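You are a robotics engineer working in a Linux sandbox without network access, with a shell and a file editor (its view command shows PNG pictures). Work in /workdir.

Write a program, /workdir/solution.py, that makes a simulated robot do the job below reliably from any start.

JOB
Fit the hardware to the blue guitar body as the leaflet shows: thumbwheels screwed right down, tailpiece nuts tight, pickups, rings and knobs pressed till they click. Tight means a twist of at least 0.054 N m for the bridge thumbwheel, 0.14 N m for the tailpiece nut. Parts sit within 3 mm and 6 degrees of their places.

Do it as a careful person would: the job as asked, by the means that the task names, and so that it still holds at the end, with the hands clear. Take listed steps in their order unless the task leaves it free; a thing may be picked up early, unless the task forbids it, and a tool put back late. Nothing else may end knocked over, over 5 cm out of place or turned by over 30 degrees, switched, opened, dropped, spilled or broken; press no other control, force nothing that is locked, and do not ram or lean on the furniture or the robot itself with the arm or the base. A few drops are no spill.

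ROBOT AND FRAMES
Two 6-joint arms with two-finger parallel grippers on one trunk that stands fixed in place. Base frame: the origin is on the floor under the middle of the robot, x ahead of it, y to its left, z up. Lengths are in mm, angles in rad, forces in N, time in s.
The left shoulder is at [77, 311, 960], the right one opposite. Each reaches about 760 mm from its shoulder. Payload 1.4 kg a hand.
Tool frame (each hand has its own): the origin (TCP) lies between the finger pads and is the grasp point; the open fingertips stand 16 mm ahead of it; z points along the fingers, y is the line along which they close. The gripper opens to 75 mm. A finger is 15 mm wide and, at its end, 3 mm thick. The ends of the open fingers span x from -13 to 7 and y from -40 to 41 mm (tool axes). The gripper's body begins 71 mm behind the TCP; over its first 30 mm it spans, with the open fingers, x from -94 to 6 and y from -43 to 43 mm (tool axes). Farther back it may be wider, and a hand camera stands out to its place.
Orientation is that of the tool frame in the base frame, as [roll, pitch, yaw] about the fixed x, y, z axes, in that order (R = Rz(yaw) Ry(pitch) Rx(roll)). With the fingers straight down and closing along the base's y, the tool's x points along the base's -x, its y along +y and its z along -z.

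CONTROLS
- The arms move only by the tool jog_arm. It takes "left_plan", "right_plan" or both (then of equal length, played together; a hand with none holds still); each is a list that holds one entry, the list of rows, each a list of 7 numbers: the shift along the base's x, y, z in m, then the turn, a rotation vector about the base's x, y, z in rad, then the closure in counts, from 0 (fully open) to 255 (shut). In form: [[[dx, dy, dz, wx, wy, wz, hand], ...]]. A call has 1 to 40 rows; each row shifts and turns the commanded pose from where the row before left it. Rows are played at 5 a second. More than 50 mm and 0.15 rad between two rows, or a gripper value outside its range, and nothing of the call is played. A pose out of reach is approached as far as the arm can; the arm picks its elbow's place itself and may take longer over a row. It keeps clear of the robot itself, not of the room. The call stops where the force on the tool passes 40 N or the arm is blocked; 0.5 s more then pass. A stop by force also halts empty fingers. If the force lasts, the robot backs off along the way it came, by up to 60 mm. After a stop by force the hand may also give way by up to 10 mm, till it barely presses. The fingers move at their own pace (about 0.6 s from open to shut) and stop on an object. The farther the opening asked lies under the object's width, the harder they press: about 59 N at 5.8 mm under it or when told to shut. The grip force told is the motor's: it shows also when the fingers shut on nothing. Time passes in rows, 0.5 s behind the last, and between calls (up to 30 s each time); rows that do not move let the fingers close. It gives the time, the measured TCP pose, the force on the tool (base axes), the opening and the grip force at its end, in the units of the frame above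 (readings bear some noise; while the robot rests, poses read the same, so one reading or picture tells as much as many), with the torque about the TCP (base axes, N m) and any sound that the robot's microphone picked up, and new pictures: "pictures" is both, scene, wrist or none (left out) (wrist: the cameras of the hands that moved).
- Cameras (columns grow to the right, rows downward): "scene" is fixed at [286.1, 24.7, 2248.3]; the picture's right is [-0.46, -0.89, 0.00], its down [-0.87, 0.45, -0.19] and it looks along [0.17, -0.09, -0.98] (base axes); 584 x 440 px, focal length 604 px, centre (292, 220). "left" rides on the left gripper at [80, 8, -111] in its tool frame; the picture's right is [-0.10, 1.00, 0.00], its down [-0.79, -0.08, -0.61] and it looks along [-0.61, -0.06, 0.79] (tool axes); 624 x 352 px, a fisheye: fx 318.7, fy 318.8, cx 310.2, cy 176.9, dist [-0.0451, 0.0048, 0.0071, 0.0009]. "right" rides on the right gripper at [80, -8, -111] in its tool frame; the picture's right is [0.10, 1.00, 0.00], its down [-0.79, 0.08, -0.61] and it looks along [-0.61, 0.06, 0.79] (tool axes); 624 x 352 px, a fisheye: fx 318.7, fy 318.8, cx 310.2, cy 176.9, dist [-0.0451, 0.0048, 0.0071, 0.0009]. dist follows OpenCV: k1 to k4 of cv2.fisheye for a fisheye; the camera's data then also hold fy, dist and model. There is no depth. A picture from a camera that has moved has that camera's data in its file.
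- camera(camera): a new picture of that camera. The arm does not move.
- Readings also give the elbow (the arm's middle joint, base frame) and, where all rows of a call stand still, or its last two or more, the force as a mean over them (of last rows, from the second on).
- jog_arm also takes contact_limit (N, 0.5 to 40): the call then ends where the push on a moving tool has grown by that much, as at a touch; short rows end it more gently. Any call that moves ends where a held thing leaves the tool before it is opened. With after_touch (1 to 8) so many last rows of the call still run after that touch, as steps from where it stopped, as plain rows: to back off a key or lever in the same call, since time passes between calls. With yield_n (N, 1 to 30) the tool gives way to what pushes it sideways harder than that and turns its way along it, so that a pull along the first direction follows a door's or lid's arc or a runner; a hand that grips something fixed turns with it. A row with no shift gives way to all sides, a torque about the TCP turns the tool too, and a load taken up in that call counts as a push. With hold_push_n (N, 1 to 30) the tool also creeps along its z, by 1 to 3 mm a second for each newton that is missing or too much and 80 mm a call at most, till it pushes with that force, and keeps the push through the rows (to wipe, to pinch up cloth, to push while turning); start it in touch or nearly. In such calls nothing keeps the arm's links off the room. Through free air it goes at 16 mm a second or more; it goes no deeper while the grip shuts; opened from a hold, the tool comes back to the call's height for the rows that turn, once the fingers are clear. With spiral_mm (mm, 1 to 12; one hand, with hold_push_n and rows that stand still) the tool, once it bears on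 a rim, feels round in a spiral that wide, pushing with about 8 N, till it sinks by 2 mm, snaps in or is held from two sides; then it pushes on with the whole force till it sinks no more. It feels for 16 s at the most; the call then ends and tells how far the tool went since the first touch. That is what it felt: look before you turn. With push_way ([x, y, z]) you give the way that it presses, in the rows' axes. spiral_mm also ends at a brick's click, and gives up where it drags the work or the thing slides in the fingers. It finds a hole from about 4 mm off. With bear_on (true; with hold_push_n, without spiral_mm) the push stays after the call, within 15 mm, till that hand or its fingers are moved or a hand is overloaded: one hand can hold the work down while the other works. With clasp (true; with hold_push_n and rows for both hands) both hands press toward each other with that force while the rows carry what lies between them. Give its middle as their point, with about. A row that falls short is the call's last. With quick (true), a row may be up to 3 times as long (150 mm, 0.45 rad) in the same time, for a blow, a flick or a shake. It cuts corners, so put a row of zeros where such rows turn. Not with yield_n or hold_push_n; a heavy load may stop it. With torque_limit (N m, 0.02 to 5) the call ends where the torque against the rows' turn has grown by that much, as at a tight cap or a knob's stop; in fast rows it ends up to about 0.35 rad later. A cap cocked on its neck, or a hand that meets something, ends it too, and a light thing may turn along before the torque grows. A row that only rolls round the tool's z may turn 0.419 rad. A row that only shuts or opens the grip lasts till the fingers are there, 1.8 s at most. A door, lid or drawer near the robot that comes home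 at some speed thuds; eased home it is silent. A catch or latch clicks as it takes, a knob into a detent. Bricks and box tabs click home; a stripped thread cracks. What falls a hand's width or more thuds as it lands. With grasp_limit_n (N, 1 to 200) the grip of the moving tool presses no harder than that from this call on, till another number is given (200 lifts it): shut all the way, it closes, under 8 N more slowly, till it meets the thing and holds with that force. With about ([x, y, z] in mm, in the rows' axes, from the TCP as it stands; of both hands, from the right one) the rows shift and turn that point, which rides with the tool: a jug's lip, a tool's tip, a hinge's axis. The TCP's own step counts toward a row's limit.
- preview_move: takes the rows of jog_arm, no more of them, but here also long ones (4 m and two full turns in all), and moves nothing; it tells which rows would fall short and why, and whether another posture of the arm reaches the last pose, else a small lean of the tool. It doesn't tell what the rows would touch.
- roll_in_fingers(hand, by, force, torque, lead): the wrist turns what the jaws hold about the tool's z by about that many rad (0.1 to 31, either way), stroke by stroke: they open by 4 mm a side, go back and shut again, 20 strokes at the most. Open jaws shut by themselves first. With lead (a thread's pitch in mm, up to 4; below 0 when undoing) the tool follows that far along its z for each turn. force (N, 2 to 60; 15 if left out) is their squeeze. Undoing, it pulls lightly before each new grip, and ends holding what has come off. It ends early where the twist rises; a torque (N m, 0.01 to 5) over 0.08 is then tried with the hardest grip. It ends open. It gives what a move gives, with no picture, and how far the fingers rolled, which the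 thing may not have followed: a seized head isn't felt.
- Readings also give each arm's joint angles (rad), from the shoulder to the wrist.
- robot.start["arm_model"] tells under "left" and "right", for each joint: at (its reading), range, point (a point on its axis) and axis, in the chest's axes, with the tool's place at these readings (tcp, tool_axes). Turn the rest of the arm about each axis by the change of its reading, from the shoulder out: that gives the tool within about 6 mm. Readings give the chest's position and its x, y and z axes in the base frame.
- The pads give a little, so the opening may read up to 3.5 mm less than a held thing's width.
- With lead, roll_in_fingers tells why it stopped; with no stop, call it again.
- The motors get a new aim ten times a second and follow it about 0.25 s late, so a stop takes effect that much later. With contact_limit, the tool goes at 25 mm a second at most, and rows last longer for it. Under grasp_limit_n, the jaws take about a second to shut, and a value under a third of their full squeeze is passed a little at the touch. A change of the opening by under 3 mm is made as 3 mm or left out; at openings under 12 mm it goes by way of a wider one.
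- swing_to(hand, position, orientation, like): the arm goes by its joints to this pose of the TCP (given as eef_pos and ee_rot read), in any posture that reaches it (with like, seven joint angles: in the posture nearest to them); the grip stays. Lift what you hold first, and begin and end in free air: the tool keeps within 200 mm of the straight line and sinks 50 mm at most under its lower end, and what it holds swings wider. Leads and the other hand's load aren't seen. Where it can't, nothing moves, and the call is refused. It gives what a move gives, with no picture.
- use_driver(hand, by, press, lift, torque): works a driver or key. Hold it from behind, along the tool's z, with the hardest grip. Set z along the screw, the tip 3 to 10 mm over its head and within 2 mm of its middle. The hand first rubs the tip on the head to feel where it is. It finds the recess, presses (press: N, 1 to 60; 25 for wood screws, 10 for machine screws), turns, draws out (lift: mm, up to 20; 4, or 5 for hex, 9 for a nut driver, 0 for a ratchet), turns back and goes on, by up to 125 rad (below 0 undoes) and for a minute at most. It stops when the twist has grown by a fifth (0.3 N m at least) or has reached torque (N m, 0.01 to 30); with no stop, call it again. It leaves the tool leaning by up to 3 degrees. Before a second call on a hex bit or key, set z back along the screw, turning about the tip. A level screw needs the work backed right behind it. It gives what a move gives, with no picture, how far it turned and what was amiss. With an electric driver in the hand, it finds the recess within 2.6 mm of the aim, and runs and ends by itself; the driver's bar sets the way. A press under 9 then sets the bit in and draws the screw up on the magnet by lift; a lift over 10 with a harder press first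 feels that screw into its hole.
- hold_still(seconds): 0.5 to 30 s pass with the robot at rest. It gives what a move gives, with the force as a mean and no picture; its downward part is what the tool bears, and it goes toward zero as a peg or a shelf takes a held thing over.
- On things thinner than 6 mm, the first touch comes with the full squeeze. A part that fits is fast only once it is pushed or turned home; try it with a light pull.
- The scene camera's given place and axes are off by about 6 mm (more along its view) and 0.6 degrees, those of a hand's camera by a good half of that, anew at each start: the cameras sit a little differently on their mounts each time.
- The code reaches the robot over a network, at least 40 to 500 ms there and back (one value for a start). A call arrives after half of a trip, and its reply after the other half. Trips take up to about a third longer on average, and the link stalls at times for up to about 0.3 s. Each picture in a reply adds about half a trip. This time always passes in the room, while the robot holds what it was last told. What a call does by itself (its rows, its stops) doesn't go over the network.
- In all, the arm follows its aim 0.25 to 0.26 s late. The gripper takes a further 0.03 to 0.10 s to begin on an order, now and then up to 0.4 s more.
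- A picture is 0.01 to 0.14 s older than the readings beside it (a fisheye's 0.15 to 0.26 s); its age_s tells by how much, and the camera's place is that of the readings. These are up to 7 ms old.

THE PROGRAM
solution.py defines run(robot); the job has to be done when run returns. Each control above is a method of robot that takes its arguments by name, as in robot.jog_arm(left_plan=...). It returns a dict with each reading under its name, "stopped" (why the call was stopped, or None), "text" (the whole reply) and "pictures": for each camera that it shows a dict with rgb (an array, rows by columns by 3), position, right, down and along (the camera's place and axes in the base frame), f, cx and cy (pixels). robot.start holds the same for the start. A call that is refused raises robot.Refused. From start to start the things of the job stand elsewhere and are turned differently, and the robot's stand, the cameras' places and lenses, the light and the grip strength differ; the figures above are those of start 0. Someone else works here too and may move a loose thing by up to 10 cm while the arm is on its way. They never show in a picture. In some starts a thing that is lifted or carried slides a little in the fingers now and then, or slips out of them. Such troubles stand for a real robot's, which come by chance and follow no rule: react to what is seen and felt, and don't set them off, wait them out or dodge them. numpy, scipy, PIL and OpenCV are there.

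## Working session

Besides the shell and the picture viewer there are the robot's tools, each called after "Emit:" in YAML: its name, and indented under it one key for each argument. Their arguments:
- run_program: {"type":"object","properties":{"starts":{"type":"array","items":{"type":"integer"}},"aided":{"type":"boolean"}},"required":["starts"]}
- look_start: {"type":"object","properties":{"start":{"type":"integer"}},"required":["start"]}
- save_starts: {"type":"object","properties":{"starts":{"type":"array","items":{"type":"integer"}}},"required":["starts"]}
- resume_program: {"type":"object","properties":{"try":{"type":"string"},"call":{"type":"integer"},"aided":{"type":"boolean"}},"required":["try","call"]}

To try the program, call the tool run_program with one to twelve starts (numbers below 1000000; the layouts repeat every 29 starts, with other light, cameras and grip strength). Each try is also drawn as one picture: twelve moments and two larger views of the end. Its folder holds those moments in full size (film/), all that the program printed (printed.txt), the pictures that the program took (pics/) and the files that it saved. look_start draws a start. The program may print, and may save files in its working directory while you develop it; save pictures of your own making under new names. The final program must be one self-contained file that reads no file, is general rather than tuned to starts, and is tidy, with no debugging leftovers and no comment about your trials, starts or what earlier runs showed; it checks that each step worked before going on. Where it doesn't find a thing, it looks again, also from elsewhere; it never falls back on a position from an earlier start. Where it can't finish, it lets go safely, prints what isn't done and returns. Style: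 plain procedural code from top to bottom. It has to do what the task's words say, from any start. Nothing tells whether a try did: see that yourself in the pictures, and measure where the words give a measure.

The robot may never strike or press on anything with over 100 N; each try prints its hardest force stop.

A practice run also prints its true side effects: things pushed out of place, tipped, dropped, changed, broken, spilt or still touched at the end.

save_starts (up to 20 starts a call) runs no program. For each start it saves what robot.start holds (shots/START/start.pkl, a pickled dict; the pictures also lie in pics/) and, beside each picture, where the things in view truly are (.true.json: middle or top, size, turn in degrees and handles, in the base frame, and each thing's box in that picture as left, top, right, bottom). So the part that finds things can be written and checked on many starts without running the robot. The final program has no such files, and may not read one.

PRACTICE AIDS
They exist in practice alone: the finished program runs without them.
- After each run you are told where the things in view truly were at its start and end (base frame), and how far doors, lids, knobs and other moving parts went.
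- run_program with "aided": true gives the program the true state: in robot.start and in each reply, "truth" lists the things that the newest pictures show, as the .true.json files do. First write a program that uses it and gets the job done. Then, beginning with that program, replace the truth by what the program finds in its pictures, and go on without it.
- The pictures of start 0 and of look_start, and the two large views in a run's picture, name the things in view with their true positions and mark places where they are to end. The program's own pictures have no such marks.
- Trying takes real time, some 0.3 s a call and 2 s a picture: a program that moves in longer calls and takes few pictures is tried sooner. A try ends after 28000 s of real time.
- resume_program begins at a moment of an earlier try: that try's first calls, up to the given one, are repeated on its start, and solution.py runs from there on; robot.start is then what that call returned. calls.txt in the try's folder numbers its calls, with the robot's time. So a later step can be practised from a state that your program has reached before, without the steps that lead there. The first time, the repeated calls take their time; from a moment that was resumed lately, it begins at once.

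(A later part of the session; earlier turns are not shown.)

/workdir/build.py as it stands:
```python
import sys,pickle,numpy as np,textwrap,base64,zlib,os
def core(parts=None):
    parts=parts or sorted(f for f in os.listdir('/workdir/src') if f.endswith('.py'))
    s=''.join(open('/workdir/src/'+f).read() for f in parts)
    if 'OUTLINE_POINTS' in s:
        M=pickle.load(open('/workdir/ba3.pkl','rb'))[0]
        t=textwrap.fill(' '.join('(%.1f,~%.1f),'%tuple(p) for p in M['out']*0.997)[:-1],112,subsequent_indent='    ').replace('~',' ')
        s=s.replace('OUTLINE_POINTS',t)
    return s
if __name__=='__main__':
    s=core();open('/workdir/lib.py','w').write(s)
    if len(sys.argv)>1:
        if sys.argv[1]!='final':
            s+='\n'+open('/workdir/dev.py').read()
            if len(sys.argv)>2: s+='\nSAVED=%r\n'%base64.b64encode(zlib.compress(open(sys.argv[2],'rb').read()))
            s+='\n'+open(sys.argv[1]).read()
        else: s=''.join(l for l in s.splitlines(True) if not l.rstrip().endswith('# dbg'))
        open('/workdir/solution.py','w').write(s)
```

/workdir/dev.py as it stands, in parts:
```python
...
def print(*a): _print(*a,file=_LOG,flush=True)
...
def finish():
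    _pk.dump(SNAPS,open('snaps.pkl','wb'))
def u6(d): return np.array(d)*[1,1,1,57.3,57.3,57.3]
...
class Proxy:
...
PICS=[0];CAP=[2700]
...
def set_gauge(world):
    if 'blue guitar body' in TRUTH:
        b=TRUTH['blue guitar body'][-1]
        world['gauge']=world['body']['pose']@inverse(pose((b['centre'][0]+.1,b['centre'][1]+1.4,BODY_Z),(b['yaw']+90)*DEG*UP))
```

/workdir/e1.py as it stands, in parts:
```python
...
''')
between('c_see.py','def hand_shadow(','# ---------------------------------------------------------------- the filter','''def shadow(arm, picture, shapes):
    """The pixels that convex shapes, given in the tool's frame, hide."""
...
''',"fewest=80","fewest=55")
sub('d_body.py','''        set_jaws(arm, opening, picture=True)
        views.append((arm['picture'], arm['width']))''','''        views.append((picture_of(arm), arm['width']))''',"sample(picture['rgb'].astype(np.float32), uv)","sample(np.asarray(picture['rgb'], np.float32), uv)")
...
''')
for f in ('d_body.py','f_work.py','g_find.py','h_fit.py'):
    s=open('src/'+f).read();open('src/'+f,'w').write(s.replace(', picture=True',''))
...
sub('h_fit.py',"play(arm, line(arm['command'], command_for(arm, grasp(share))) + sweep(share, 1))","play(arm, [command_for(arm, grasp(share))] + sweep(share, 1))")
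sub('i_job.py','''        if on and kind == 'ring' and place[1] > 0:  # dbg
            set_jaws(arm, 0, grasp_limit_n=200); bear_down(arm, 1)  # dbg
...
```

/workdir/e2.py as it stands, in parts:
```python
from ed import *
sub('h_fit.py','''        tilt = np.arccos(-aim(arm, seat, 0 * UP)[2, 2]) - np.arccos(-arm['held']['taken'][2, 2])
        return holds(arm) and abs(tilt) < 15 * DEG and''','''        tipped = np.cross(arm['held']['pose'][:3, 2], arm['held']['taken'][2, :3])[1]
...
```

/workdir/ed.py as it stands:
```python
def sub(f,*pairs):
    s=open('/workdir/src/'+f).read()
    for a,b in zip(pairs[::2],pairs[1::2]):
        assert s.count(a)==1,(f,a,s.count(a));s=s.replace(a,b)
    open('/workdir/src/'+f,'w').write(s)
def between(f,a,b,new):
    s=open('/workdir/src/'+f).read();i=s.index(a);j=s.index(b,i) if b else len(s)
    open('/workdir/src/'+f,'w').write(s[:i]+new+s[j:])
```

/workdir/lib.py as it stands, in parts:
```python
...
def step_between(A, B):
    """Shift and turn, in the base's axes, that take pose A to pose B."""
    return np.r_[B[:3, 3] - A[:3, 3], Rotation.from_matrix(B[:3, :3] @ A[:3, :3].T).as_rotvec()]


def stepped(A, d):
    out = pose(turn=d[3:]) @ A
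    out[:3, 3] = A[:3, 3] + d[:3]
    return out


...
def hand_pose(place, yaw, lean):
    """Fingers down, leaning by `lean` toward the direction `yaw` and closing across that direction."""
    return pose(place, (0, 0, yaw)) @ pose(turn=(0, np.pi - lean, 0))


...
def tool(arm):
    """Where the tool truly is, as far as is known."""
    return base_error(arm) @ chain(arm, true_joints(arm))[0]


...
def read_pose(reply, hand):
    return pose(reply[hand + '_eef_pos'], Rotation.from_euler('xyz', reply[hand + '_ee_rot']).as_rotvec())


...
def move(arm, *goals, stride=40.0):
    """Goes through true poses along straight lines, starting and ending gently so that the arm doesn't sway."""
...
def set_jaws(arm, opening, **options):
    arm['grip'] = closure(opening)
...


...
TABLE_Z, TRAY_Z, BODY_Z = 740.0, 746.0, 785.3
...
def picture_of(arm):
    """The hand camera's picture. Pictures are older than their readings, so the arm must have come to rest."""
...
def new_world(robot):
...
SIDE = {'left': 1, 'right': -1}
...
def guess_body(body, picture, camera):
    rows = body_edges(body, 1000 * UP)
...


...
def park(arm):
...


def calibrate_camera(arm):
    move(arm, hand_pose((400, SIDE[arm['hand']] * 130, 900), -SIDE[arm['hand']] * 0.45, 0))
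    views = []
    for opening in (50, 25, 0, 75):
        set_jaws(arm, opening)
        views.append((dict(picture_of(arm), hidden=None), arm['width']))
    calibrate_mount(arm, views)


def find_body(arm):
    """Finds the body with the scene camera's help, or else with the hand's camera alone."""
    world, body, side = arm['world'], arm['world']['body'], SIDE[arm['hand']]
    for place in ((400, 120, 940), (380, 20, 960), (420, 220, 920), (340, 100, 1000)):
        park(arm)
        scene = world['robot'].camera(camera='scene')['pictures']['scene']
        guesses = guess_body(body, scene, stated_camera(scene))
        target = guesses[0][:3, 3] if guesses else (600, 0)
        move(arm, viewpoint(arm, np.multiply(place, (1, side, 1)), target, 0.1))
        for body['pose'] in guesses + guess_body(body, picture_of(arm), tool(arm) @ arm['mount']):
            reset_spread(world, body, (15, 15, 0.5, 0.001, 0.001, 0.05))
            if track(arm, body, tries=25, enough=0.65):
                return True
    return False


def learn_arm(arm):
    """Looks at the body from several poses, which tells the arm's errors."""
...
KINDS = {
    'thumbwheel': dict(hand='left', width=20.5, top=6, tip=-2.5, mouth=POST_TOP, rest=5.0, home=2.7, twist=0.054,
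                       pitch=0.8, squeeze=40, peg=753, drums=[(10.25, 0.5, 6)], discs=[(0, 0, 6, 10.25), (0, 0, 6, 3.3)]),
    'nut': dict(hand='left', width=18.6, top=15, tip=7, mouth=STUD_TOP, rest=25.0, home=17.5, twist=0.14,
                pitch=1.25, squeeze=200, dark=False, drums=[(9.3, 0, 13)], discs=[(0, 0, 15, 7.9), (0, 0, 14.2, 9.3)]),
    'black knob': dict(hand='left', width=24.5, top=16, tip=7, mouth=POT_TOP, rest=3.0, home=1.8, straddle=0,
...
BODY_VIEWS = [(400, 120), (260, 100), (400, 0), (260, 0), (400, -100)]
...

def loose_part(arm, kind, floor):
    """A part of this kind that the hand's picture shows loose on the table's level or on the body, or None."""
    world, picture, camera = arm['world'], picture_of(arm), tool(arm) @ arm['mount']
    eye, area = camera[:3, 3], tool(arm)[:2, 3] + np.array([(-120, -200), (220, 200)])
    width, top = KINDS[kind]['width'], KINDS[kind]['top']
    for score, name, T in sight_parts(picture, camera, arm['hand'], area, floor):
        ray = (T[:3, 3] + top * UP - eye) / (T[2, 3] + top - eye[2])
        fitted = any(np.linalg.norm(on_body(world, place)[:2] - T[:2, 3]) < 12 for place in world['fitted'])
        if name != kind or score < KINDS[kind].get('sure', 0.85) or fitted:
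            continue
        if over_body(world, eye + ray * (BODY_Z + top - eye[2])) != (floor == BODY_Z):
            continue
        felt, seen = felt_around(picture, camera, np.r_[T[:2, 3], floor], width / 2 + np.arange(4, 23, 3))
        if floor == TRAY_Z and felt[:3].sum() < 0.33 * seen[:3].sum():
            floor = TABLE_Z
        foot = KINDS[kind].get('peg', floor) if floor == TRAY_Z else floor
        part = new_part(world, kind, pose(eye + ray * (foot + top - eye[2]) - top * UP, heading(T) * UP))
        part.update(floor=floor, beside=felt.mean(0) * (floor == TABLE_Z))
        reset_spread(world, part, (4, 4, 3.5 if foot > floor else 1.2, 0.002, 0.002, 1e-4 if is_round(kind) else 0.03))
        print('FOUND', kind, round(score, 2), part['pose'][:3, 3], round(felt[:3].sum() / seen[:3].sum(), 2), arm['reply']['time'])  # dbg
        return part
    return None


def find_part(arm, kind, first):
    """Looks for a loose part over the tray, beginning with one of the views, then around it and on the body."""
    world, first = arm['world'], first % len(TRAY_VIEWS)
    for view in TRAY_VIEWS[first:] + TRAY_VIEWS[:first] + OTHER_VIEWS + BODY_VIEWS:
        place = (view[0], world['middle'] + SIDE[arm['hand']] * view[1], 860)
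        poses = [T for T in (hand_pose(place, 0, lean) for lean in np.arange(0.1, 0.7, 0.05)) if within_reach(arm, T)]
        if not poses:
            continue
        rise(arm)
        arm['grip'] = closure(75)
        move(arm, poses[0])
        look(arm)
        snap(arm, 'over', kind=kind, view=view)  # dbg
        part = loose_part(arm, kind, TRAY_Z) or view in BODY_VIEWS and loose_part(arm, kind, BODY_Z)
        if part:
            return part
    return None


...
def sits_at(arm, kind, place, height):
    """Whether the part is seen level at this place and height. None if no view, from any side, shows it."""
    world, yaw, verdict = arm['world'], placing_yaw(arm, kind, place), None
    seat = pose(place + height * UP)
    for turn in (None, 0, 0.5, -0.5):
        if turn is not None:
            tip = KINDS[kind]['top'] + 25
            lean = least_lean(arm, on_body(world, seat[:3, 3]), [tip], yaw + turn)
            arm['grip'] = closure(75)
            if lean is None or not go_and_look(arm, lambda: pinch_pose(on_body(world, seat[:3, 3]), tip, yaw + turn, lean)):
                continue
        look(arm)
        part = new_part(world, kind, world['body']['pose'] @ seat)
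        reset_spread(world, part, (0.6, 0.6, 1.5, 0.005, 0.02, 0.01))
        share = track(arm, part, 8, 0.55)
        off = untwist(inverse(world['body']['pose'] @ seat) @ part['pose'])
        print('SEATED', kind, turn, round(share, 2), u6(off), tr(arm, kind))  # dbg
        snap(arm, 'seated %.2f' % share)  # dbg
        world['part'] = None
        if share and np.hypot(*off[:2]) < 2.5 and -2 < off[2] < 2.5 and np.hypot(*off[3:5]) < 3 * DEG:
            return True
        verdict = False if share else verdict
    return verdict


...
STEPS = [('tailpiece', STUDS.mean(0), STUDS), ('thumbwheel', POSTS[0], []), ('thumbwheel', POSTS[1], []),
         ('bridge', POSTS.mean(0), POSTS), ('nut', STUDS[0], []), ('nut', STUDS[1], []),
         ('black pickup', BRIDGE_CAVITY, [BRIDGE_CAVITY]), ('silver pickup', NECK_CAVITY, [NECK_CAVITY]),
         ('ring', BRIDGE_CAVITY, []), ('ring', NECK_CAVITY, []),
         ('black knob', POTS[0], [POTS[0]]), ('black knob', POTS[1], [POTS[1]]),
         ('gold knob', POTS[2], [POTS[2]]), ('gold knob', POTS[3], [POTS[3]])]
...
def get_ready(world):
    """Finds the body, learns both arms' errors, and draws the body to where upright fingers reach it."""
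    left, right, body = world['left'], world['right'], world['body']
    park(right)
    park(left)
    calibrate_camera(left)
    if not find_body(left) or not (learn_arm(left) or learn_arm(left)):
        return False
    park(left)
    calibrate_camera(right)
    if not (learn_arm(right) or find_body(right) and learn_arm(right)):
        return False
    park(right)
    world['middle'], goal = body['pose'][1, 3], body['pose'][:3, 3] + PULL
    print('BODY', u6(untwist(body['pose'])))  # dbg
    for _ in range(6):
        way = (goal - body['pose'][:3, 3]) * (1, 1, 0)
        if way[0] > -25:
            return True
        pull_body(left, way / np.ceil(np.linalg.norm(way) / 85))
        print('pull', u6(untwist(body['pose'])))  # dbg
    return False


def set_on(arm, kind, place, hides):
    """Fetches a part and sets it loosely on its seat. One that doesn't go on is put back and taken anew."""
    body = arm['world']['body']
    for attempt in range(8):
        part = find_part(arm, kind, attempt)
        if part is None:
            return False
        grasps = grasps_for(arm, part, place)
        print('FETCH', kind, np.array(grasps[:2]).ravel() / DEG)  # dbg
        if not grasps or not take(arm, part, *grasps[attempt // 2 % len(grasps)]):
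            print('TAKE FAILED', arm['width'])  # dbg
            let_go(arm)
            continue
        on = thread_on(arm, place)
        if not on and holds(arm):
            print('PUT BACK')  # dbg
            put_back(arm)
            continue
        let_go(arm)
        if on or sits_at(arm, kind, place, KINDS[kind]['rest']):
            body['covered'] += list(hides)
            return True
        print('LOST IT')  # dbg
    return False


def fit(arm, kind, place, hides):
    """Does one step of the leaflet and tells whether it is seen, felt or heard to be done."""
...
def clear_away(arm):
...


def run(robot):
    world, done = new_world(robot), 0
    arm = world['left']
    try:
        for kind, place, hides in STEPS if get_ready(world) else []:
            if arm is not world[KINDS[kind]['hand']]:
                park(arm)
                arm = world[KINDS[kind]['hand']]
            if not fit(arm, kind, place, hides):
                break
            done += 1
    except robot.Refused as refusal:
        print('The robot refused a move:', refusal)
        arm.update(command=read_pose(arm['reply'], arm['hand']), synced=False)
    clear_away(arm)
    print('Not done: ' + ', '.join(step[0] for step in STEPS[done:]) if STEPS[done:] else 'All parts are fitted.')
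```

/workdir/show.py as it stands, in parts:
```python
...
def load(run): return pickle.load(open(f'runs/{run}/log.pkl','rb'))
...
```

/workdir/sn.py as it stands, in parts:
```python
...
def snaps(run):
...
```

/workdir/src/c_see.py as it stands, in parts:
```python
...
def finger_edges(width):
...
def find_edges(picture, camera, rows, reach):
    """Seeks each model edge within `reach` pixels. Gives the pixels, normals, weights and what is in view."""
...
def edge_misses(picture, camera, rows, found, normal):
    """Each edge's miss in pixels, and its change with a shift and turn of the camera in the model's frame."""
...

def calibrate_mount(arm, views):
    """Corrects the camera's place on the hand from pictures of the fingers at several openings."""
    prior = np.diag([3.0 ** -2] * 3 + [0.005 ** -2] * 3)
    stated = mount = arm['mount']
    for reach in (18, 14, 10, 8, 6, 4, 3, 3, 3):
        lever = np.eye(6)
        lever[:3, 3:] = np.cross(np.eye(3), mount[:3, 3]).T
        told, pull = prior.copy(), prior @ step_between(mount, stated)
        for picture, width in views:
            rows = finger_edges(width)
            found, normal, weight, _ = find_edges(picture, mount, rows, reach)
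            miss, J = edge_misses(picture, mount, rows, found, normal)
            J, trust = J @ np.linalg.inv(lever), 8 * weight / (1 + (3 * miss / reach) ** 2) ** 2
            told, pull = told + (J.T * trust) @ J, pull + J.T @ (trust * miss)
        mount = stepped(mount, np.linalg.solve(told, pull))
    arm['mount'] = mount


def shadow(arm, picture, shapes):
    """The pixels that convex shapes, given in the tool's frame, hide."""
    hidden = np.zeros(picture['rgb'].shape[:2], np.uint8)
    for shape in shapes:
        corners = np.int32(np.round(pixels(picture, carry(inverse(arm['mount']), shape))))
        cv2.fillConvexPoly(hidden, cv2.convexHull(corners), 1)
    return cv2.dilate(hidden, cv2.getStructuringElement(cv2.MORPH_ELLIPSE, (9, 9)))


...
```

```bash
cd /workdir; python3 - <<'E'
import glob,re,collections,pickle,numpy as np,lib as L
np.set_printoptions(precision=2,suppress=True,linewidth=200)
F=collections.defaultdict(list);S=collections.defaultdict(list);extra=[]
for f in sorted(glob.glob('runs/02[38]_*/log.txt')):
    for l in open(f):
        m=re.match(r'FOUND ([a-z ]+) ([\d.]+) \[',l)
        if m: F[m[1]].append(float(m[2]))
        m=re.match(r'SEATED ([a-z ]+) (None|[-\d.]+) ([\d.]+) \[([^\]]*)\]',l)
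        if m and '028' in f:
            o=np.array(m[4].split(),float)
            if m[2]!='None' or float(m[3])==0: extra.append((f[5:16],l[:75]))
            if float(m[3]): S[m[1]].append((float(m[3]),np.hypot(*o[:2]),o[2],np.hypot(*o[3:5])))
for k,v in F.items(): print(k,len(v),np.sort(v)[:6],np.median(v))
for k,v in S.items(): v=np.array(v);print(k,'share min',v[:,0].min(),'xy max %.1f'%v[:,1].max(),'z',v[:,2].min(),v[:,2].max(),'tilt %.1f'%v[:,3].max())
print(*extra,sep='\n')
for s in (1,26,27,28):
    a=pickle.load(open(f'runs/023_start{s}/cp_near.pkl','rb'))[0];b=pickle.load(open(f'runs/028_start{s}/cp_near.pkl','rb'))[0]
    print(s,[L.step_between(a[h]['mount'],b[h]['mount'])*[1,1,1,57.3,57.3,57.3] for h in('left','right')])
for r in sorted(glob.glob('runs/028_*')):
    Sn=pickle.load(open(r+'/snaps.pkl','rb'));out=[];n=0
    for s in Sn:
        if s['tag']=='over': n+=1;k=s['kind']
        elif n: out.append((k[:8],n)) if n>2 else 0;n=0
    print(r[9:],out)
E
```

```text
tailpiece 25 [1.02 1.07 1.07 1.07 1.08 1.08] 1.1
thumbwheel 56 [0.86 0.86 0.87 0.9  0.9  0.91] 1.0150000000000001
bridge 26 [1.03 1.06 1.08 1.08 1.08 1.09] 1.1349999999999998
nut 50 [0.87 0.89 0.89 0.9  0.9  0.92] 0.985
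black pickup 37 [0.86 0.92 0.94 0.98 1.03 1.06] 1.12
silver pickup 38 [0.75 0.76 0.77 0.83 0.83 0.83] 0.975
ring 49 [0.9  0.91 0.95 0.96 0.98 1.13] 1.26
black knob 57 [0.85 0.87 0.87 0.88 0.88 0.89] 1.02
gold knob 63 [0.86 0.87 0.88 0.89 0.89 0.9 ] 1.13
tailpiece share min 0.68 xy max 1.6 z 0.76 3.07 tilt 0.6
thumbwheel share min 0.64 xy max 0.6 z -0.94 0.74 tilt 0.9
bridge share min 0.68 xy max 1.2 z 0.1 2.3 tilt 0.9
nut share min 0.56 xy max 0.5 z -0.47 0.91 tilt 0.8
black pickup share min 0.83 xy max 0.5 z 1.41 2.28 tilt 0.2
silver pickup share min 0.73 xy max 1.0 z 0.02 1.41 tilt 0.4
ring share min 0.77 xy max 0.8 z 0.02 2.17 tilt 0.5
black knob share min 0.56 xy max 0.6 z -0.21 0.59 tilt 0.4
gold knob share min 0.75 xy max 0.4 z 0.13 1.0 tilt 0.5
('028_start14', 'SEATED tailpiece 0 0.7 [-0.6  -0.96  2.01  0.04 -0.15  0.22] [([385.0, 49.0')
('028_start17', 'SEATED tailpiece 0 0.75 [-0.94 -0.78  2.16  0.02 -0.11 -0.13] [([387.0, 47.')
1 [array([-0.07,  0.17, -0.03,  0.04,  0.03,  0.05]), array([ 0.03, -0.15, -0.09, -0.03, -0.  , -0.04])]
26 [array([-0.02,  0.06, -0.03,  0.01,  0.01,  0.02]), array([ 0.02,  0.02,  0.01,  0.01, -0.02, -0.01])]
27 [array([ 0.08,  0.21,  0.04,  0.06, -0.05,  0.06]), array([-0.03, -0.09,  0.11, -0.  ,  0.  , -0.04])]
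28 [array([ 0.02, -0.02,  0.03,  0.01, -0.02, -0.02]), array([ 0.01, -0.05,  0.01, -0.02, -0.01, -0.01])]
start1 [('silver p', 4), ('silver p', 3), ('silver p', 5), ('gold kno', 3)]
start11 []
start14 []
start17 [('nut', 3), ('gold kno', 3)]
start18 [('gold kno', 3)]
start19 [('black kn', 3), ('black kn', 3)]
start21 []
start25 []
start26 [('bridge', 4), ('silver p', 4)]
start27 [('silver p', 4)]
start28 []
start4 []
```

```bash
cd /workdir; python3 - <<'E'
from ed import *
between('c_see.py','def calibrate_mount','def shadow','''def calibrate_mount(arm, views):
    """Corrects the camera's place on the hand from pictures of the fingers. Gives the share of matched edges."""
    prior, mount = np.diag([3.0 ** -2] * 3 + [0.005 ** -2] * 3), arm['stated mount']
    for reach in (18, 14, 10, 8, 6, 4, 3, 3, 3):
        lever = np.eye(6)
        lever[:3, 3:] = np.cross(np.eye(3), mount[:3, 3]).T
        told, pull, matched = prior.copy(), prior @ step_between(mount, arm['stated mount']), []
        for picture, width in views:
            rows = finger_edges(width)
            found, normal, weight, _ = find_edges(picture, mount, rows, reach)
            miss, J = edge_misses(picture, mount, rows, found, normal)
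            J, trust = J @ np.linalg.inv(lever), 8 * weight / (1 + (3 * miss / reach) ** 2) ** 2
            told, pull = told + (J.T * trust) @ J, pull + J.T @ (trust * miss)
            matched += list((weight > 0) & (np.abs(miss) < 1))
        mount = stepped(mount, np.linalg.solve(told, pull))
    arm['mount'] = mount
    return np.mean(matched)


''')
E
python3 build.py; cat > m3.py <<'E'
import pickle,numpy as np,lib as L,json,glob,re,cv2
np.set_printoptions(precision=2,suppress=True,linewidth=200)
for r in sorted(glob.glob('runs/028_*')):
  w,t=pickle.load(open(f'{r}/cp_near.pkl','rb'));o=[]
  for h in ('left','right'):
    fs=sorted(glob.glob(f'{r}/pics/*_{h}.json'),key=lambda f:int(f.split('/')[-1].split('_')[0]))[1:5]
    views=[]
    for f,wd in zip(fs,(50,25,0,75)):
        p=json.load(open(f));p['rgb']=cv2.imread(f[:-4]+'png')[...,::-1].astype(np.float32);p['hidden']=None
        if 'f' not in p: p['f']=p['fx']
        views.append((p,wd))
    arm={'stated mount':w[h]['stated mount']}
    s=L.calibrate_mount(arm,views);d=np.linalg.norm(L.step_between(w[h]['mount'],arm['mount'])[:3])
    s2=L.calibrate_mount(arm,[(p,wd+10) for p,wd in views])
    o.append('%.2f (%.1f mm) wrong %.2f'%(s,d,s2))
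  print(r[9:],o)
E
python3 m3.py
```

```text
start1 ['0.66 (0.0 mm) wrong 0.33', '0.54 (0.6 mm) wrong 0.12']
start11 ['0.67 (0.7 mm) wrong 0.35', '0.75 (0.3 mm) wrong 0.30']
start14 ['0.70 (0.0 mm) wrong 0.25', '0.57 (0.4 mm) wrong 0.26']
start17 ['0.71 (0.1 mm) wrong 0.29', '0.59 (0.5 mm) wrong 0.35']
start18 ['0.50 (0.2 mm) wrong 0.29', '0.42 (0.2 mm) wrong 0.15']
start19 ['0.67 (0.6 mm) wrong 0.25', '0.62 (0.7 mm) wrong 0.27']
start21 ['0.64 (0.1 mm) wrong 0.28', '0.53 (0.3 mm) wrong 0.15']
start25 ['0.69 (0.1 mm) wrong 0.16', '0.70 (0.3 mm) wrong 0.25']
start26 ['0.76 (1.1 mm) wrong 0.28', '0.72 (0.0 mm) wrong 0.26']
start27 ['0.59 (0.1 mm) wrong 0.14', '0.52 (0.1 mm) wrong 0.17']
start28 ['0.70 (0.4 mm) wrong 0.26', '0.60 (0.1 mm) wrong 0.27']
start4 ['0.64 (0.2 mm) wrong 0.31', '0.57 (0.2 mm) wrong 0.19']
```

```bash
cd /workdir; python3 - <<'E'
from ed import *
between('d_body.py','def calibrate_camera','def find_body','''def calibrate_camera(arm):
    """Pictures the fingers at several openings; if they don't stand out, again before another background."""
    side = SIDE[arm['hand']]
    for across, yaw, enough in ((130, -0.45, 0.4), (330, 0, 0.35), (200, 0.4, 0.3)):
        move(arm, hand_pose((400, side * across, 900), side * yaw, 0))
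        views = []
        for opening in (50, 25, 0, 75):
            set_jaws(arm, opening)
            views.append((dict(picture_of(arm), hidden=None), arm['width']))
        print('CAL', calibrate_mount(arm, views), u6(step_between(arm['stated mount'], arm['mount'])))  # dbg
        if calibrate_mount(arm, views) > enough:
            return True
    return False


''')
sub('d_body.py',"""        for body['pose'] in guesses + guess_body(body, picture_of(arm), tool(arm) @ arm['mount']):
""","""        for guess in guesses + guess_body(body, picture_of(arm), tool(arm) @ arm['mount']):
            body['pose'] = guess
""")
sub('g_find.py',"def loose_part(arm, kind, floor):","def loose_part(arm, kind, floor, sure):",
"score < KINDS[kind].get('sure', 0.85) or fitted","score < sure or fitted",
"def find_part(arm, kind, first):","def find_part(arm, kind, first, sure):",
"part = loose_part(arm, kind, TRAY_Z) or view in BODY_VIEWS and loose_part(arm, kind, BODY_Z)",
"part = loose_part(arm, kind, TRAY_Z, sure) or view in BODY_VIEWS and loose_part(arm, kind, BODY_Z, sure)")
sub('h_fit.py',"-2 < off[2] < 2.5","-2 < off[2] < 3.5")
sub('i_job.py',"""    calibrate_camera(left)
    if not find_body(left) or not (learn_arm(left) or learn_arm(left)):
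        return False
    park(left)
    calibrate_camera(right)
    if not (learn_arm(right) or find_body(right) and learn_arm(right)):
        return False
    park(right)
""","""    for arm in (left, right):
        if not calibrate_camera(arm) or body['pose'] is None and not find_body(arm):
            return False
        if not (learn_arm(arm) or find_body(arm) and learn_arm(arm)):
            return False
        park(arm)
""",
"""    body = arm['world']['body']
    for attempt in range(8):
        part = find_part(arm, kind, attempt)
""","""    body, sure = arm['world']['body'], KINDS[kind].get('sure', 0.85)
    for attempt in range(8):
        part = find_part(arm, kind, attempt, sure) or find_part(arm, kind, attempt, sure - 0.12)
""")
between('i_job.py','def run(robot)',None,'''def run(robot):
    world, todo = new_world(robot), list(STEPS)
    arm = world['left']
    try:
        going = get_ready(world)
        while going and todo:
            kind, place, hides = todo[0]
            if arm['hand'] != KINDS[kind]['hand']:
                park(arm)
                arm = world[KINDS[kind]['hand']]
            going = fit(arm, kind, place, hides)
            if going:
                todo.pop(0)
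    except robot.Refused as refusal:
        print('The robot refused a move:', refusal)
        arm.update(command=read_pose(arm['reply'], arm['hand']), synced=False)
    clear_away(arm)
    print('Not done: ' + ', '.join(kind for kind, _, _ in todo) if todo else 'All parts are fitted.')
''')
E
cat > ex20.py <<'E'
def steps(world,which):
    arm=world['left']
    for n in which:
        kind,place,hides=STEPS[n]
        if arm is not world[KINDS[kind]['hand']]: park(arm);arm=world[KINDS[kind]['hand']]
        r=fit(arm,kind,place,hides)
        print('DONE',n,kind,PICS[0],r,arm['reply']['time'])
    clear_away(arm)
def run(robot):
    try:
        for t in robot.start.get('truth',[]): TRUTH.setdefault(t['name'],[]).append(t)
        world=new_world(Proxy(robot))
        park(world['right']);park(world['left'])
        for h,side in SIDE.items():
            arm=world[h]
            for across,yaw in ((330,0),(200,0.4)):
                move(arm, hand_pose((400, side * across, 900), side * yaw, 0));views=[]
                for opening in (50, 25, 0, 75):
                    set_jaws(arm, opening);views.append((dict(picture_of(arm), hidden=None), arm['width']))
                print('CAL2',h, calibrate_mount(arm, views), u6(step_between(arm['stated mount'], arm['mount'])))
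            park(arm)
        print('READY',get_ready(world));set_gauge(world)
        steps(world,(6,7))
    except Exception: _tb.print_exc();print(_tb.format_exc())
    finally: finish()
E
python3 build.py ex20.py; python3 -m pyflakes lib.py 2>/dev/null | head
```

```text
(no output)
```

Emit:
run_program:
  starts: [1,2,27,30]
  aided: true

```text
start 1: the program ran to its end; ended at 413 s after 338 calls; force stops 0; side effects: none; picture: runs/032_start1/film.png
truly, at the start (base frame, mm): saddle bridge middle [359.0, -339.0, 753.0], turned -90.0 degrees; stop tailpiece middle [359.0, -259.0, 753.0], turned -90.0 degrees; silver neck pickup middle [586.0, -345.0, 760.0], turned -177.0 degrees; pickup ring middle [470.0, -339.0, 750.0], turned -90.0 degrees; black bridge pickup middle [575.0, -260.0, 760.0], turned -90.0 degrees; pickup ring middle [470.0, -259.0, 750.0], turned -90.0 degrees; bridge thumbwheel middle [583.0, 426.0, 756.0], turned -90.0 degrees; tailpiece nut middle [515.0, 454.0, 753.0], turned -93.0 degrees; gold volume knob middle [514.0, 506.0, 748.0], turned 93.0 degrees; black tone knob middle [386.0, 514.0, 748.0], turned -83.0 degrees; bridge thumbwheel middle [583.0, 350.0, 756.0], turned -90.0 degrees; tailpiece nut middle [513.0, 350.0, 753.0], turned -90.0 degrees; gold volume knob middle [437.0, 316.0, 754.0], turned 113.0 degrees; black tone knob middle [363.0, 344.0, 754.0], turned -170.0 degrees; knob tray middle [478.0, 388.0, 749.0], turned -90.0 degrees; blue guitar body middle [610.0, 50.0, 777.0], turned -90.0 degrees
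truly, at the end (base frame, mm): saddle bridge middle [359.0, -339.0, 753.0], turned -90.0 degrees; stop tailpiece middle [359.0, -259.0, 753.0], turned -90.0 degrees; silver neck pickup middle [485.0, -13.0, 783.0], turned -59.0 degrees; pickup ring middle [470.0, -339.0, 750.0], turned -90.0 degrees; black bridge pickup middle [436.0, 68.0, 783.0], turned -59.0 degrees; pickup ring middle [470.0, -259.0, 750.0], turned -90.0 degrees; bridge thumbwheel middle [583.0, 426.0, 756.0], turned -90.0 degrees; tailpiece nut middle [515.0, 454.0, 753.0], turned -93.0 degrees; gold volume knob middle [514.0, 506.0, 748.0], turned 93.0 degrees; bridge thumbwheel middle [583.0, 350.0, 756.0], turned -90.0 degrees; tailpiece nut middle [513.0, 350.0, 753.0], turned -90.0 degrees; gold volume knob middle [437.0, 316.0, 754.0], turned 113.0 degrees; black tone knob middle [363.0, 344.0, 754.0], turned -170.0 degrees; knob tray middle [478.0, 388.0, 749.0], turned -90.0 degrees; hand microphone middle [184.0, 519.0, 774.0], turned 94.0 degrees; pickup tray middle [462.0, -299.0, 746.0], turned -90.0 degrees

start 2: the program ran to its end; ended at 444 s after 329 calls; force stops 0; side effects: none; picture: runs/032_start2/film.png
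truly, at the start (base frame, mm): saddle bridge middle [384.0, -336.0, 753.0], turned -91.0 degrees; stop tailpiece middle [385.0, -256.0, 753.0], turned -91.0 degrees; silver neck pickup middle [600.0, -340.0, 760.0], turned -91.0 degrees; pickup ring middle [495.0, -338.0, 750.0], turned -91.0 degrees; black bridge pickup middle [582.0, -259.0, 760.0], turned -173.0 degrees; pickup ring middle [496.0, -258.0, 750.0], turned -91.0 degrees; bridge thumbwheel middle [572.0, 426.0, 756.0], turned -90.0 degrees; tailpiece nut middle [506.0, 449.0, 753.0], turned 138.0 degrees; gold volume knob middle [459.0, 419.0, 754.0], turned -38.0 degrees; black tone knob middle [483.0, 518.0, 748.0], turned -32.0 degrees; bridge thumbwheel middle [572.0, 350.0, 756.0], turned -90.0 degrees; tailpiece nut middle [531.0, 334.0, 753.0], turned -109.0 degrees; gold volume knob middle [455.0, 333.0, 754.0], turned 88.0 degrees; black tone knob middle [362.0, 350.0, 754.0], turned -90.0 degrees; hand microphone middle [183.0, 519.0, 774.0], turned 94.0 degrees; cassette winder crank middle [190.0, 734.0, 792.0], turned to -0.0 degrees (shut 0.0, open 360.0)
truly, at the end (base frame, mm): saddle bridge middle [384.0, -336.0, 753.0], turned -91.0 degrees; stop tailpiece middle [385.0, -256.0, 753.0], turned -91.0 degrees; silver neck pickup middle [478.0, -19.0, 783.0], turned -60.0 degrees; pickup ring middle [495.0, -338.0, 750.0], turned -91.0 degrees; black bridge pickup middle [431.0, 64.0, 783.0], turned -61.0 degrees; pickup ring middle [496.0, -258.0, 750.0], turned -91.0 degrees; bridge thumbwheel middle [572.0, 426.0, 756.0], turned -90.0 degrees; tailpiece nut middle [506.0, 449.0, 753.0], turned 138.0 degrees; gold volume knob middle [459.0, 419.0, 754.0], turned -38.0 degrees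; black tone knob middle [483.0, 518.0, 748.0], turned -32.0 degrees; bridge thumbwheel middle [572.0, 350.0, 756.0], turned -90.0 degrees; tailpiece nut middle [531.0, 334.0, 753.0], turned -109.0 degrees; gold volume knob middle [455.0, 333.0, 754.0], turned 88.0 degrees; black tone knob middle [362.0, 350.0, 754.0], turned -90.0 degrees; knob tray middle [467.0, 388.0, 749.0], turned -90.0 degrees; hand microphone middle [183.0, 519.0, 774.0], turned 94.0 degrees
truly, parts that move: cassette winder crank turns from 0 (shut) to 360 (open) degrees: -0 at the start, -0 to -0 on the way, -0 at the end

start 27: the program ran to its end; ended at 409 s after 360 calls; force stops 0; side effects: none; picture: runs/032_start27/film.png
truly, at the start (base frame, mm): saddle bridge middle [356.0, -430.0, 753.0], turned -92.0 degrees; stop tailpiece middle [359.0, -351.0, 753.0], turned -92.0 degrees; silver neck pickup middle [572.0, -439.0, 760.0], turned -92.0 degrees; pickup ring middle [467.0, -435.0, 750.0], turned -92.0 degrees; black bridge pickup middle [588.0, -365.0, 760.0], turned -8.0 degrees; pickup ring middle [470.0, -355.0, 750.0], turned -92.0 degrees; bridge thumbwheel middle [583.0, 326.0, 756.0], turned -90.0 degrees; tailpiece nut middle [526.0, 409.0, 747.0], turned 13.0 degrees; gold volume knob middle [432.0, 343.0, 754.0], turned -102.0 degrees; black tone knob middle [403.0, 408.0, 748.0], turned -129.0 degrees; bridge thumbwheel middle [583.0, 250.0, 756.0], turned -90.0 degrees; tailpiece nut middle [513.0, 250.0, 753.0], turned -90.0 degrees; gold volume knob middle [454.0, 227.0, 754.0], turned 155.0 degrees; black tone knob middle [366.0, 221.0, 754.0], turned -176.0 degrees; hand microphone middle [183.0, 419.0, 774.0], turned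 94.0 degrees; cassette winder crank middle [190.0, 634.0, 792.0], turned to -0.0 degrees (shut 0.0, open 360.0)
truly, at the end (base frame, mm): saddle bridge middle [356.0, -430.0, 753.0], turned -92.0 degrees; stop tailpiece middle [359.0, -351.0, 753.0], turned -92.0 degrees; silver neck pickup middle [482.0, -119.0, 783.0], turned -60.0 degrees; pickup ring middle [467.0, -435.0, 750.0], turned -92.0 degrees; black bridge pickup middle [436.0, -36.0, 783.0], turned -61.0 degrees; pickup ring middle [470.0, -355.0, 750.0], turned -92.0 degrees; bridge thumbwheel middle [583.0, 326.0, 756.0], turned -90.0 degrees; tailpiece nut middle [526.0, 409.0, 747.0], turned 13.0 degrees; gold volume knob middle [432.0, 343.0, 754.0], turned -102.0 degrees; black tone knob middle [403.0, 408.0, 748.0], turned -129.0 degrees; bridge thumbwheel middle [583.0, 250.0, 756.0], turned -90.0 degrees; tailpiece nut middle [513.0, 250.0, 753.0], turned -90.0 degrees; gold volume knob middle [454.0, 227.0, 754.0], turned 155.0 degrees; black tone knob middle [366.0, 221.0, 754.0], turned -176.0 degrees; hand microphone middle [183.0, 419.0, 774.0], turned 94.0 degrees; pickup tray middle [460.0, -394.0, 746.0], turned -92.0 degrees
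truly, parts that move: cassette winder crank turns from 0 (shut) to 360 (open) degrees: -0 at the start, -0 to -0 on the way, -0 at the end

start 30: the program ran to its end; ended at 455 s after 362 calls; force stops 0; side effects: none; picture: runs/032_start30/film.png
truly, at the start (base frame, mm): saddle bridge middle [359.0, -339.0, 753.0], turned -90.0 degrees; stop tailpiece middle [359.0, -259.0, 753.0], turned -90.0 degrees; silver neck pickup middle [586.0, -345.0, 760.0], turned -177.0 degrees; pickup ring middle [470.0, -339.0, 750.0], turned -90.0 degrees; black bridge pickup middle [575.0, -260.0, 760.0], turned -90.0 degrees; pickup ring middle [470.0, -259.0, 750.0], turned -90.0 degrees; bridge thumbwheel middle [583.0, 426.0, 756.0], turned -90.0 degrees; tailpiece nut middle [515.0, 454.0, 753.0], turned -93.0 degrees; gold volume knob middle [514.0, 506.0, 748.0], turned 93.0 degrees; black tone knob middle [386.0, 514.0, 748.0], turned -83.0 degrees; bridge thumbwheel middle [583.0, 350.0, 756.0], turned -90.0 degrees; tailpiece nut middle [513.0, 350.0, 753.0], turned -90.0 degrees; gold volume knob middle [437.0, 316.0, 754.0], turned 113.0 degrees; black tone knob middle [363.0, 344.0, 754.0], turned -170.0 degrees; knob tray middle [478.0, 388.0, 749.0], turned -90.0 degrees; pickup tray middle [462.0, -299.0, 746.0], turned -90.0 degrees
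truly, at the end (base frame, mm): saddle bridge middle [359.0, -339.0, 753.0], turned -90.0 degrees; stop tailpiece middle [359.0, -259.0, 753.0], turned -90.0 degrees; silver neck pickup middle [485.0, -13.0, 783.0], turned -58.0 degrees; pickup ring middle [470.0, -339.0, 750.0], turned -90.0 degrees; black bridge pickup middle [436.0, 68.0, 783.0], turned -59.0 degrees; pickup ring middle [470.0, -259.0, 750.0], turned -90.0 degrees; bridge thumbwheel middle [583.0, 426.0, 756.0], turned -90.0 degrees; tailpiece nut middle [515.0, 454.0, 753.0], turned -93.0 degrees; gold volume knob middle [514.0, 506.0, 748.0], turned 93.0 degrees; black tone knob middle [386.0, 514.0, 748.0], turned -83.0 degrees; bridge thumbwheel middle [583.0, 350.0, 756.0], turned -90.0 degrees; tailpiece nut middle [513.0, 350.0, 753.0], turned -90.0 degrees; gold volume knob middle [437.0, 316.0, 754.0], turned 113.0 degrees; black tone knob middle [363.0, 344.0, 754.0], turned -170.0 degrees; hand microphone middle [184.0, 519.0, 774.0], turned 94.0 degrees; knob tray middle [478.0, 388.0, 749.0], turned -90.0 degrees
```

```bash
cd /workdir && grep -h "^CAL\|^peck\|^ON\|PUT\|^DONE" runs/032_*/log.txt | cut -c1-200 | head -80
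```

```text
CAL2 left 0.7701612903225806 [-0.86 -2.96 -3.38 -0.02  0.05 -0.23]
CAL2 left 0.8508064516129032 [-0.97 -2.94 -3.45 -0.06  0.11 -0.18]
CAL2 right 0.6693548387096774 [3.27 1.18 2.27 0.15 0.17 0.45]
CAL2 right 0.7298387096774194 [3.37 1.39 2.65 0.22 0.02 0.47]
CAL 0.657258064516129 [-0.9  -2.82 -3.21 -0.05  0.04 -0.13]
CAL 0.5524193548387096 [3.14 0.9  2.38 0.11 0.19 0.34]
peck [-0.04 -0.74 -8.23 -0.02  0.24 -0.19] [   5.73    0.     31.27   -0.07 -160.78   -0.02] [([436.0, 67.0, 790.0], -59.0, 1, [776.0, 805.0])]
ON 0
DONE 6 black pickup 51 True 276.9
peck [-0.27 -1.06 -9.69  0.03  0.67 -0.04] [   6.3    -2.65   31.93   -0.89 -161.9    -9.68] [([485.0, -14.0, 789.0], -59.0, 2, [774.0, 804.0])]
ON 0
DONE 7 silver pickup 78 True 402.6
CAL2 left 0.6854838709677419 [-0.6  -1.11  1.75  0.15 -0.19 -0.31]
CAL2 left 0.8185483870967742 [-0.61 -1.44  1.85  0.04 -0.2  -0.39]
CAL2 right 0.592741935483871 [ 1.85 -0.52 -3.49  0.43  0.24  0.  ]
CAL2 right 0.5524193548387096 [ 1.91 -0.58 -3.14  0.44  0.15 -0.04]
CAL 0.657258064516129 [-0.54 -1.25  1.76  0.08 -0.21 -0.32]
CAL 0.5725806451612904 [ 1.96 -0.58 -3.33  0.45  0.19 -0.03]
peck [-0.95 -0.87 -7.74 -0.3   0.27 -0.05] [   5.95   -1.55   31.75   -0.47 -166.73   -6.37] [([431.0, 63.0, 790.0], -61.0, 1, [776.0, 805.0])]
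ON 0
DONE 6 black pickup 60 True 339.6
peck [-0.25 -0.87 -9.34 -0.04 -0.15 -0.02] [   6.53   -0.05   32.1    -0.15 -162.29    0.03] [([478.0, -20.0, 789.0], -60.0, 0, [775.0, 803.0])]
ON 0
DONE 7 silver pickup 73 True 434.5
CAL2 left 0.8346774193548387 [ 0.96 -0.06 -0.79 -0.57  0.03 -0.22]
CAL2 left 0.8145161290322581 [ 1.05 -0.29 -0.98 -0.62  0.   -0.28]
CAL2 right 0.4435483870967742 [-8.08 -0.27  3.29  0.48 -0.38  0.11]
CAL2 right 0.6532258064516129 [-8.01 -1.48  3.05  0.17 -0.42 -0.29]
CAL 0.5725806451612904 [ 1.11 -0.63 -0.75 -0.75 -0.05 -0.35]
CAL 0.5282258064516129 [-8.   -0.79  2.92  0.44 -0.37 -0.17]
peck [ -0.74   0.28 -10.47   0.18   0.04  -0.34] [  -0.58    3.04   30.67    0.32 -178.63   14.27] [([435.0, -36.0, 787.0], -61.0, 2, [772.0, 802.0])]
ON 0
DONE 6 black pickup 78 True 304.4
peck [-0.56  0.37 -8.22  0.17  0.21  0.01] [   2.49   -0.06   28.67   -0.13 -165.14   -0.2 ] [([482.0, -119.0, 790.0], -60.0, 1, [775.0, 805.0])]
ON 0
DONE 7 silver pickup 91 True 400.2
CAL2 left 0.7661290322580645 [-0.57 -2.    1.98 -0.44 -0.15 -0.66]
CAL2 left 0.842741935483871 [-0.68 -2.61  1.82 -0.58 -0.05 -0.84]
CAL2 right 0.8024193548387096 [-5.01  1.23 -1.41  0.31 -0.31  0.25]
CAL2 right 0.75 [-4.82  1.86 -1.17  0.48 -0.43  0.42]
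CAL 0.6935483870967742 [-0.52 -2.3   2.22 -0.53 -0.17 -0.71]
CAL 0.6330645161290323 [-5.    1.08 -1.31  0.3  -0.34  0.18]
peck [ -0.83  -0.44 -11.75  -0.1    0.2   -0.09] [   8.04   -0.01   33.77   -0.09 -162.21   -0.07] [([435.0, 68.0, 786.0], -59.0, 0, [772.0, 801.0])]
ON 0
DONE 6 black pickup 51 True 294.5
peck [-0.73 -0.79 -9.06 -0.08  0.08  0.03] [   6.88   -3.36   29.58   -1.5  -162.68  -13.62] [([485.0, -14.0, 789.0], -59.0, 1, [775.0, 804.0])]
ON 0
DONE 7 silver pickup 90 True 445.1
```

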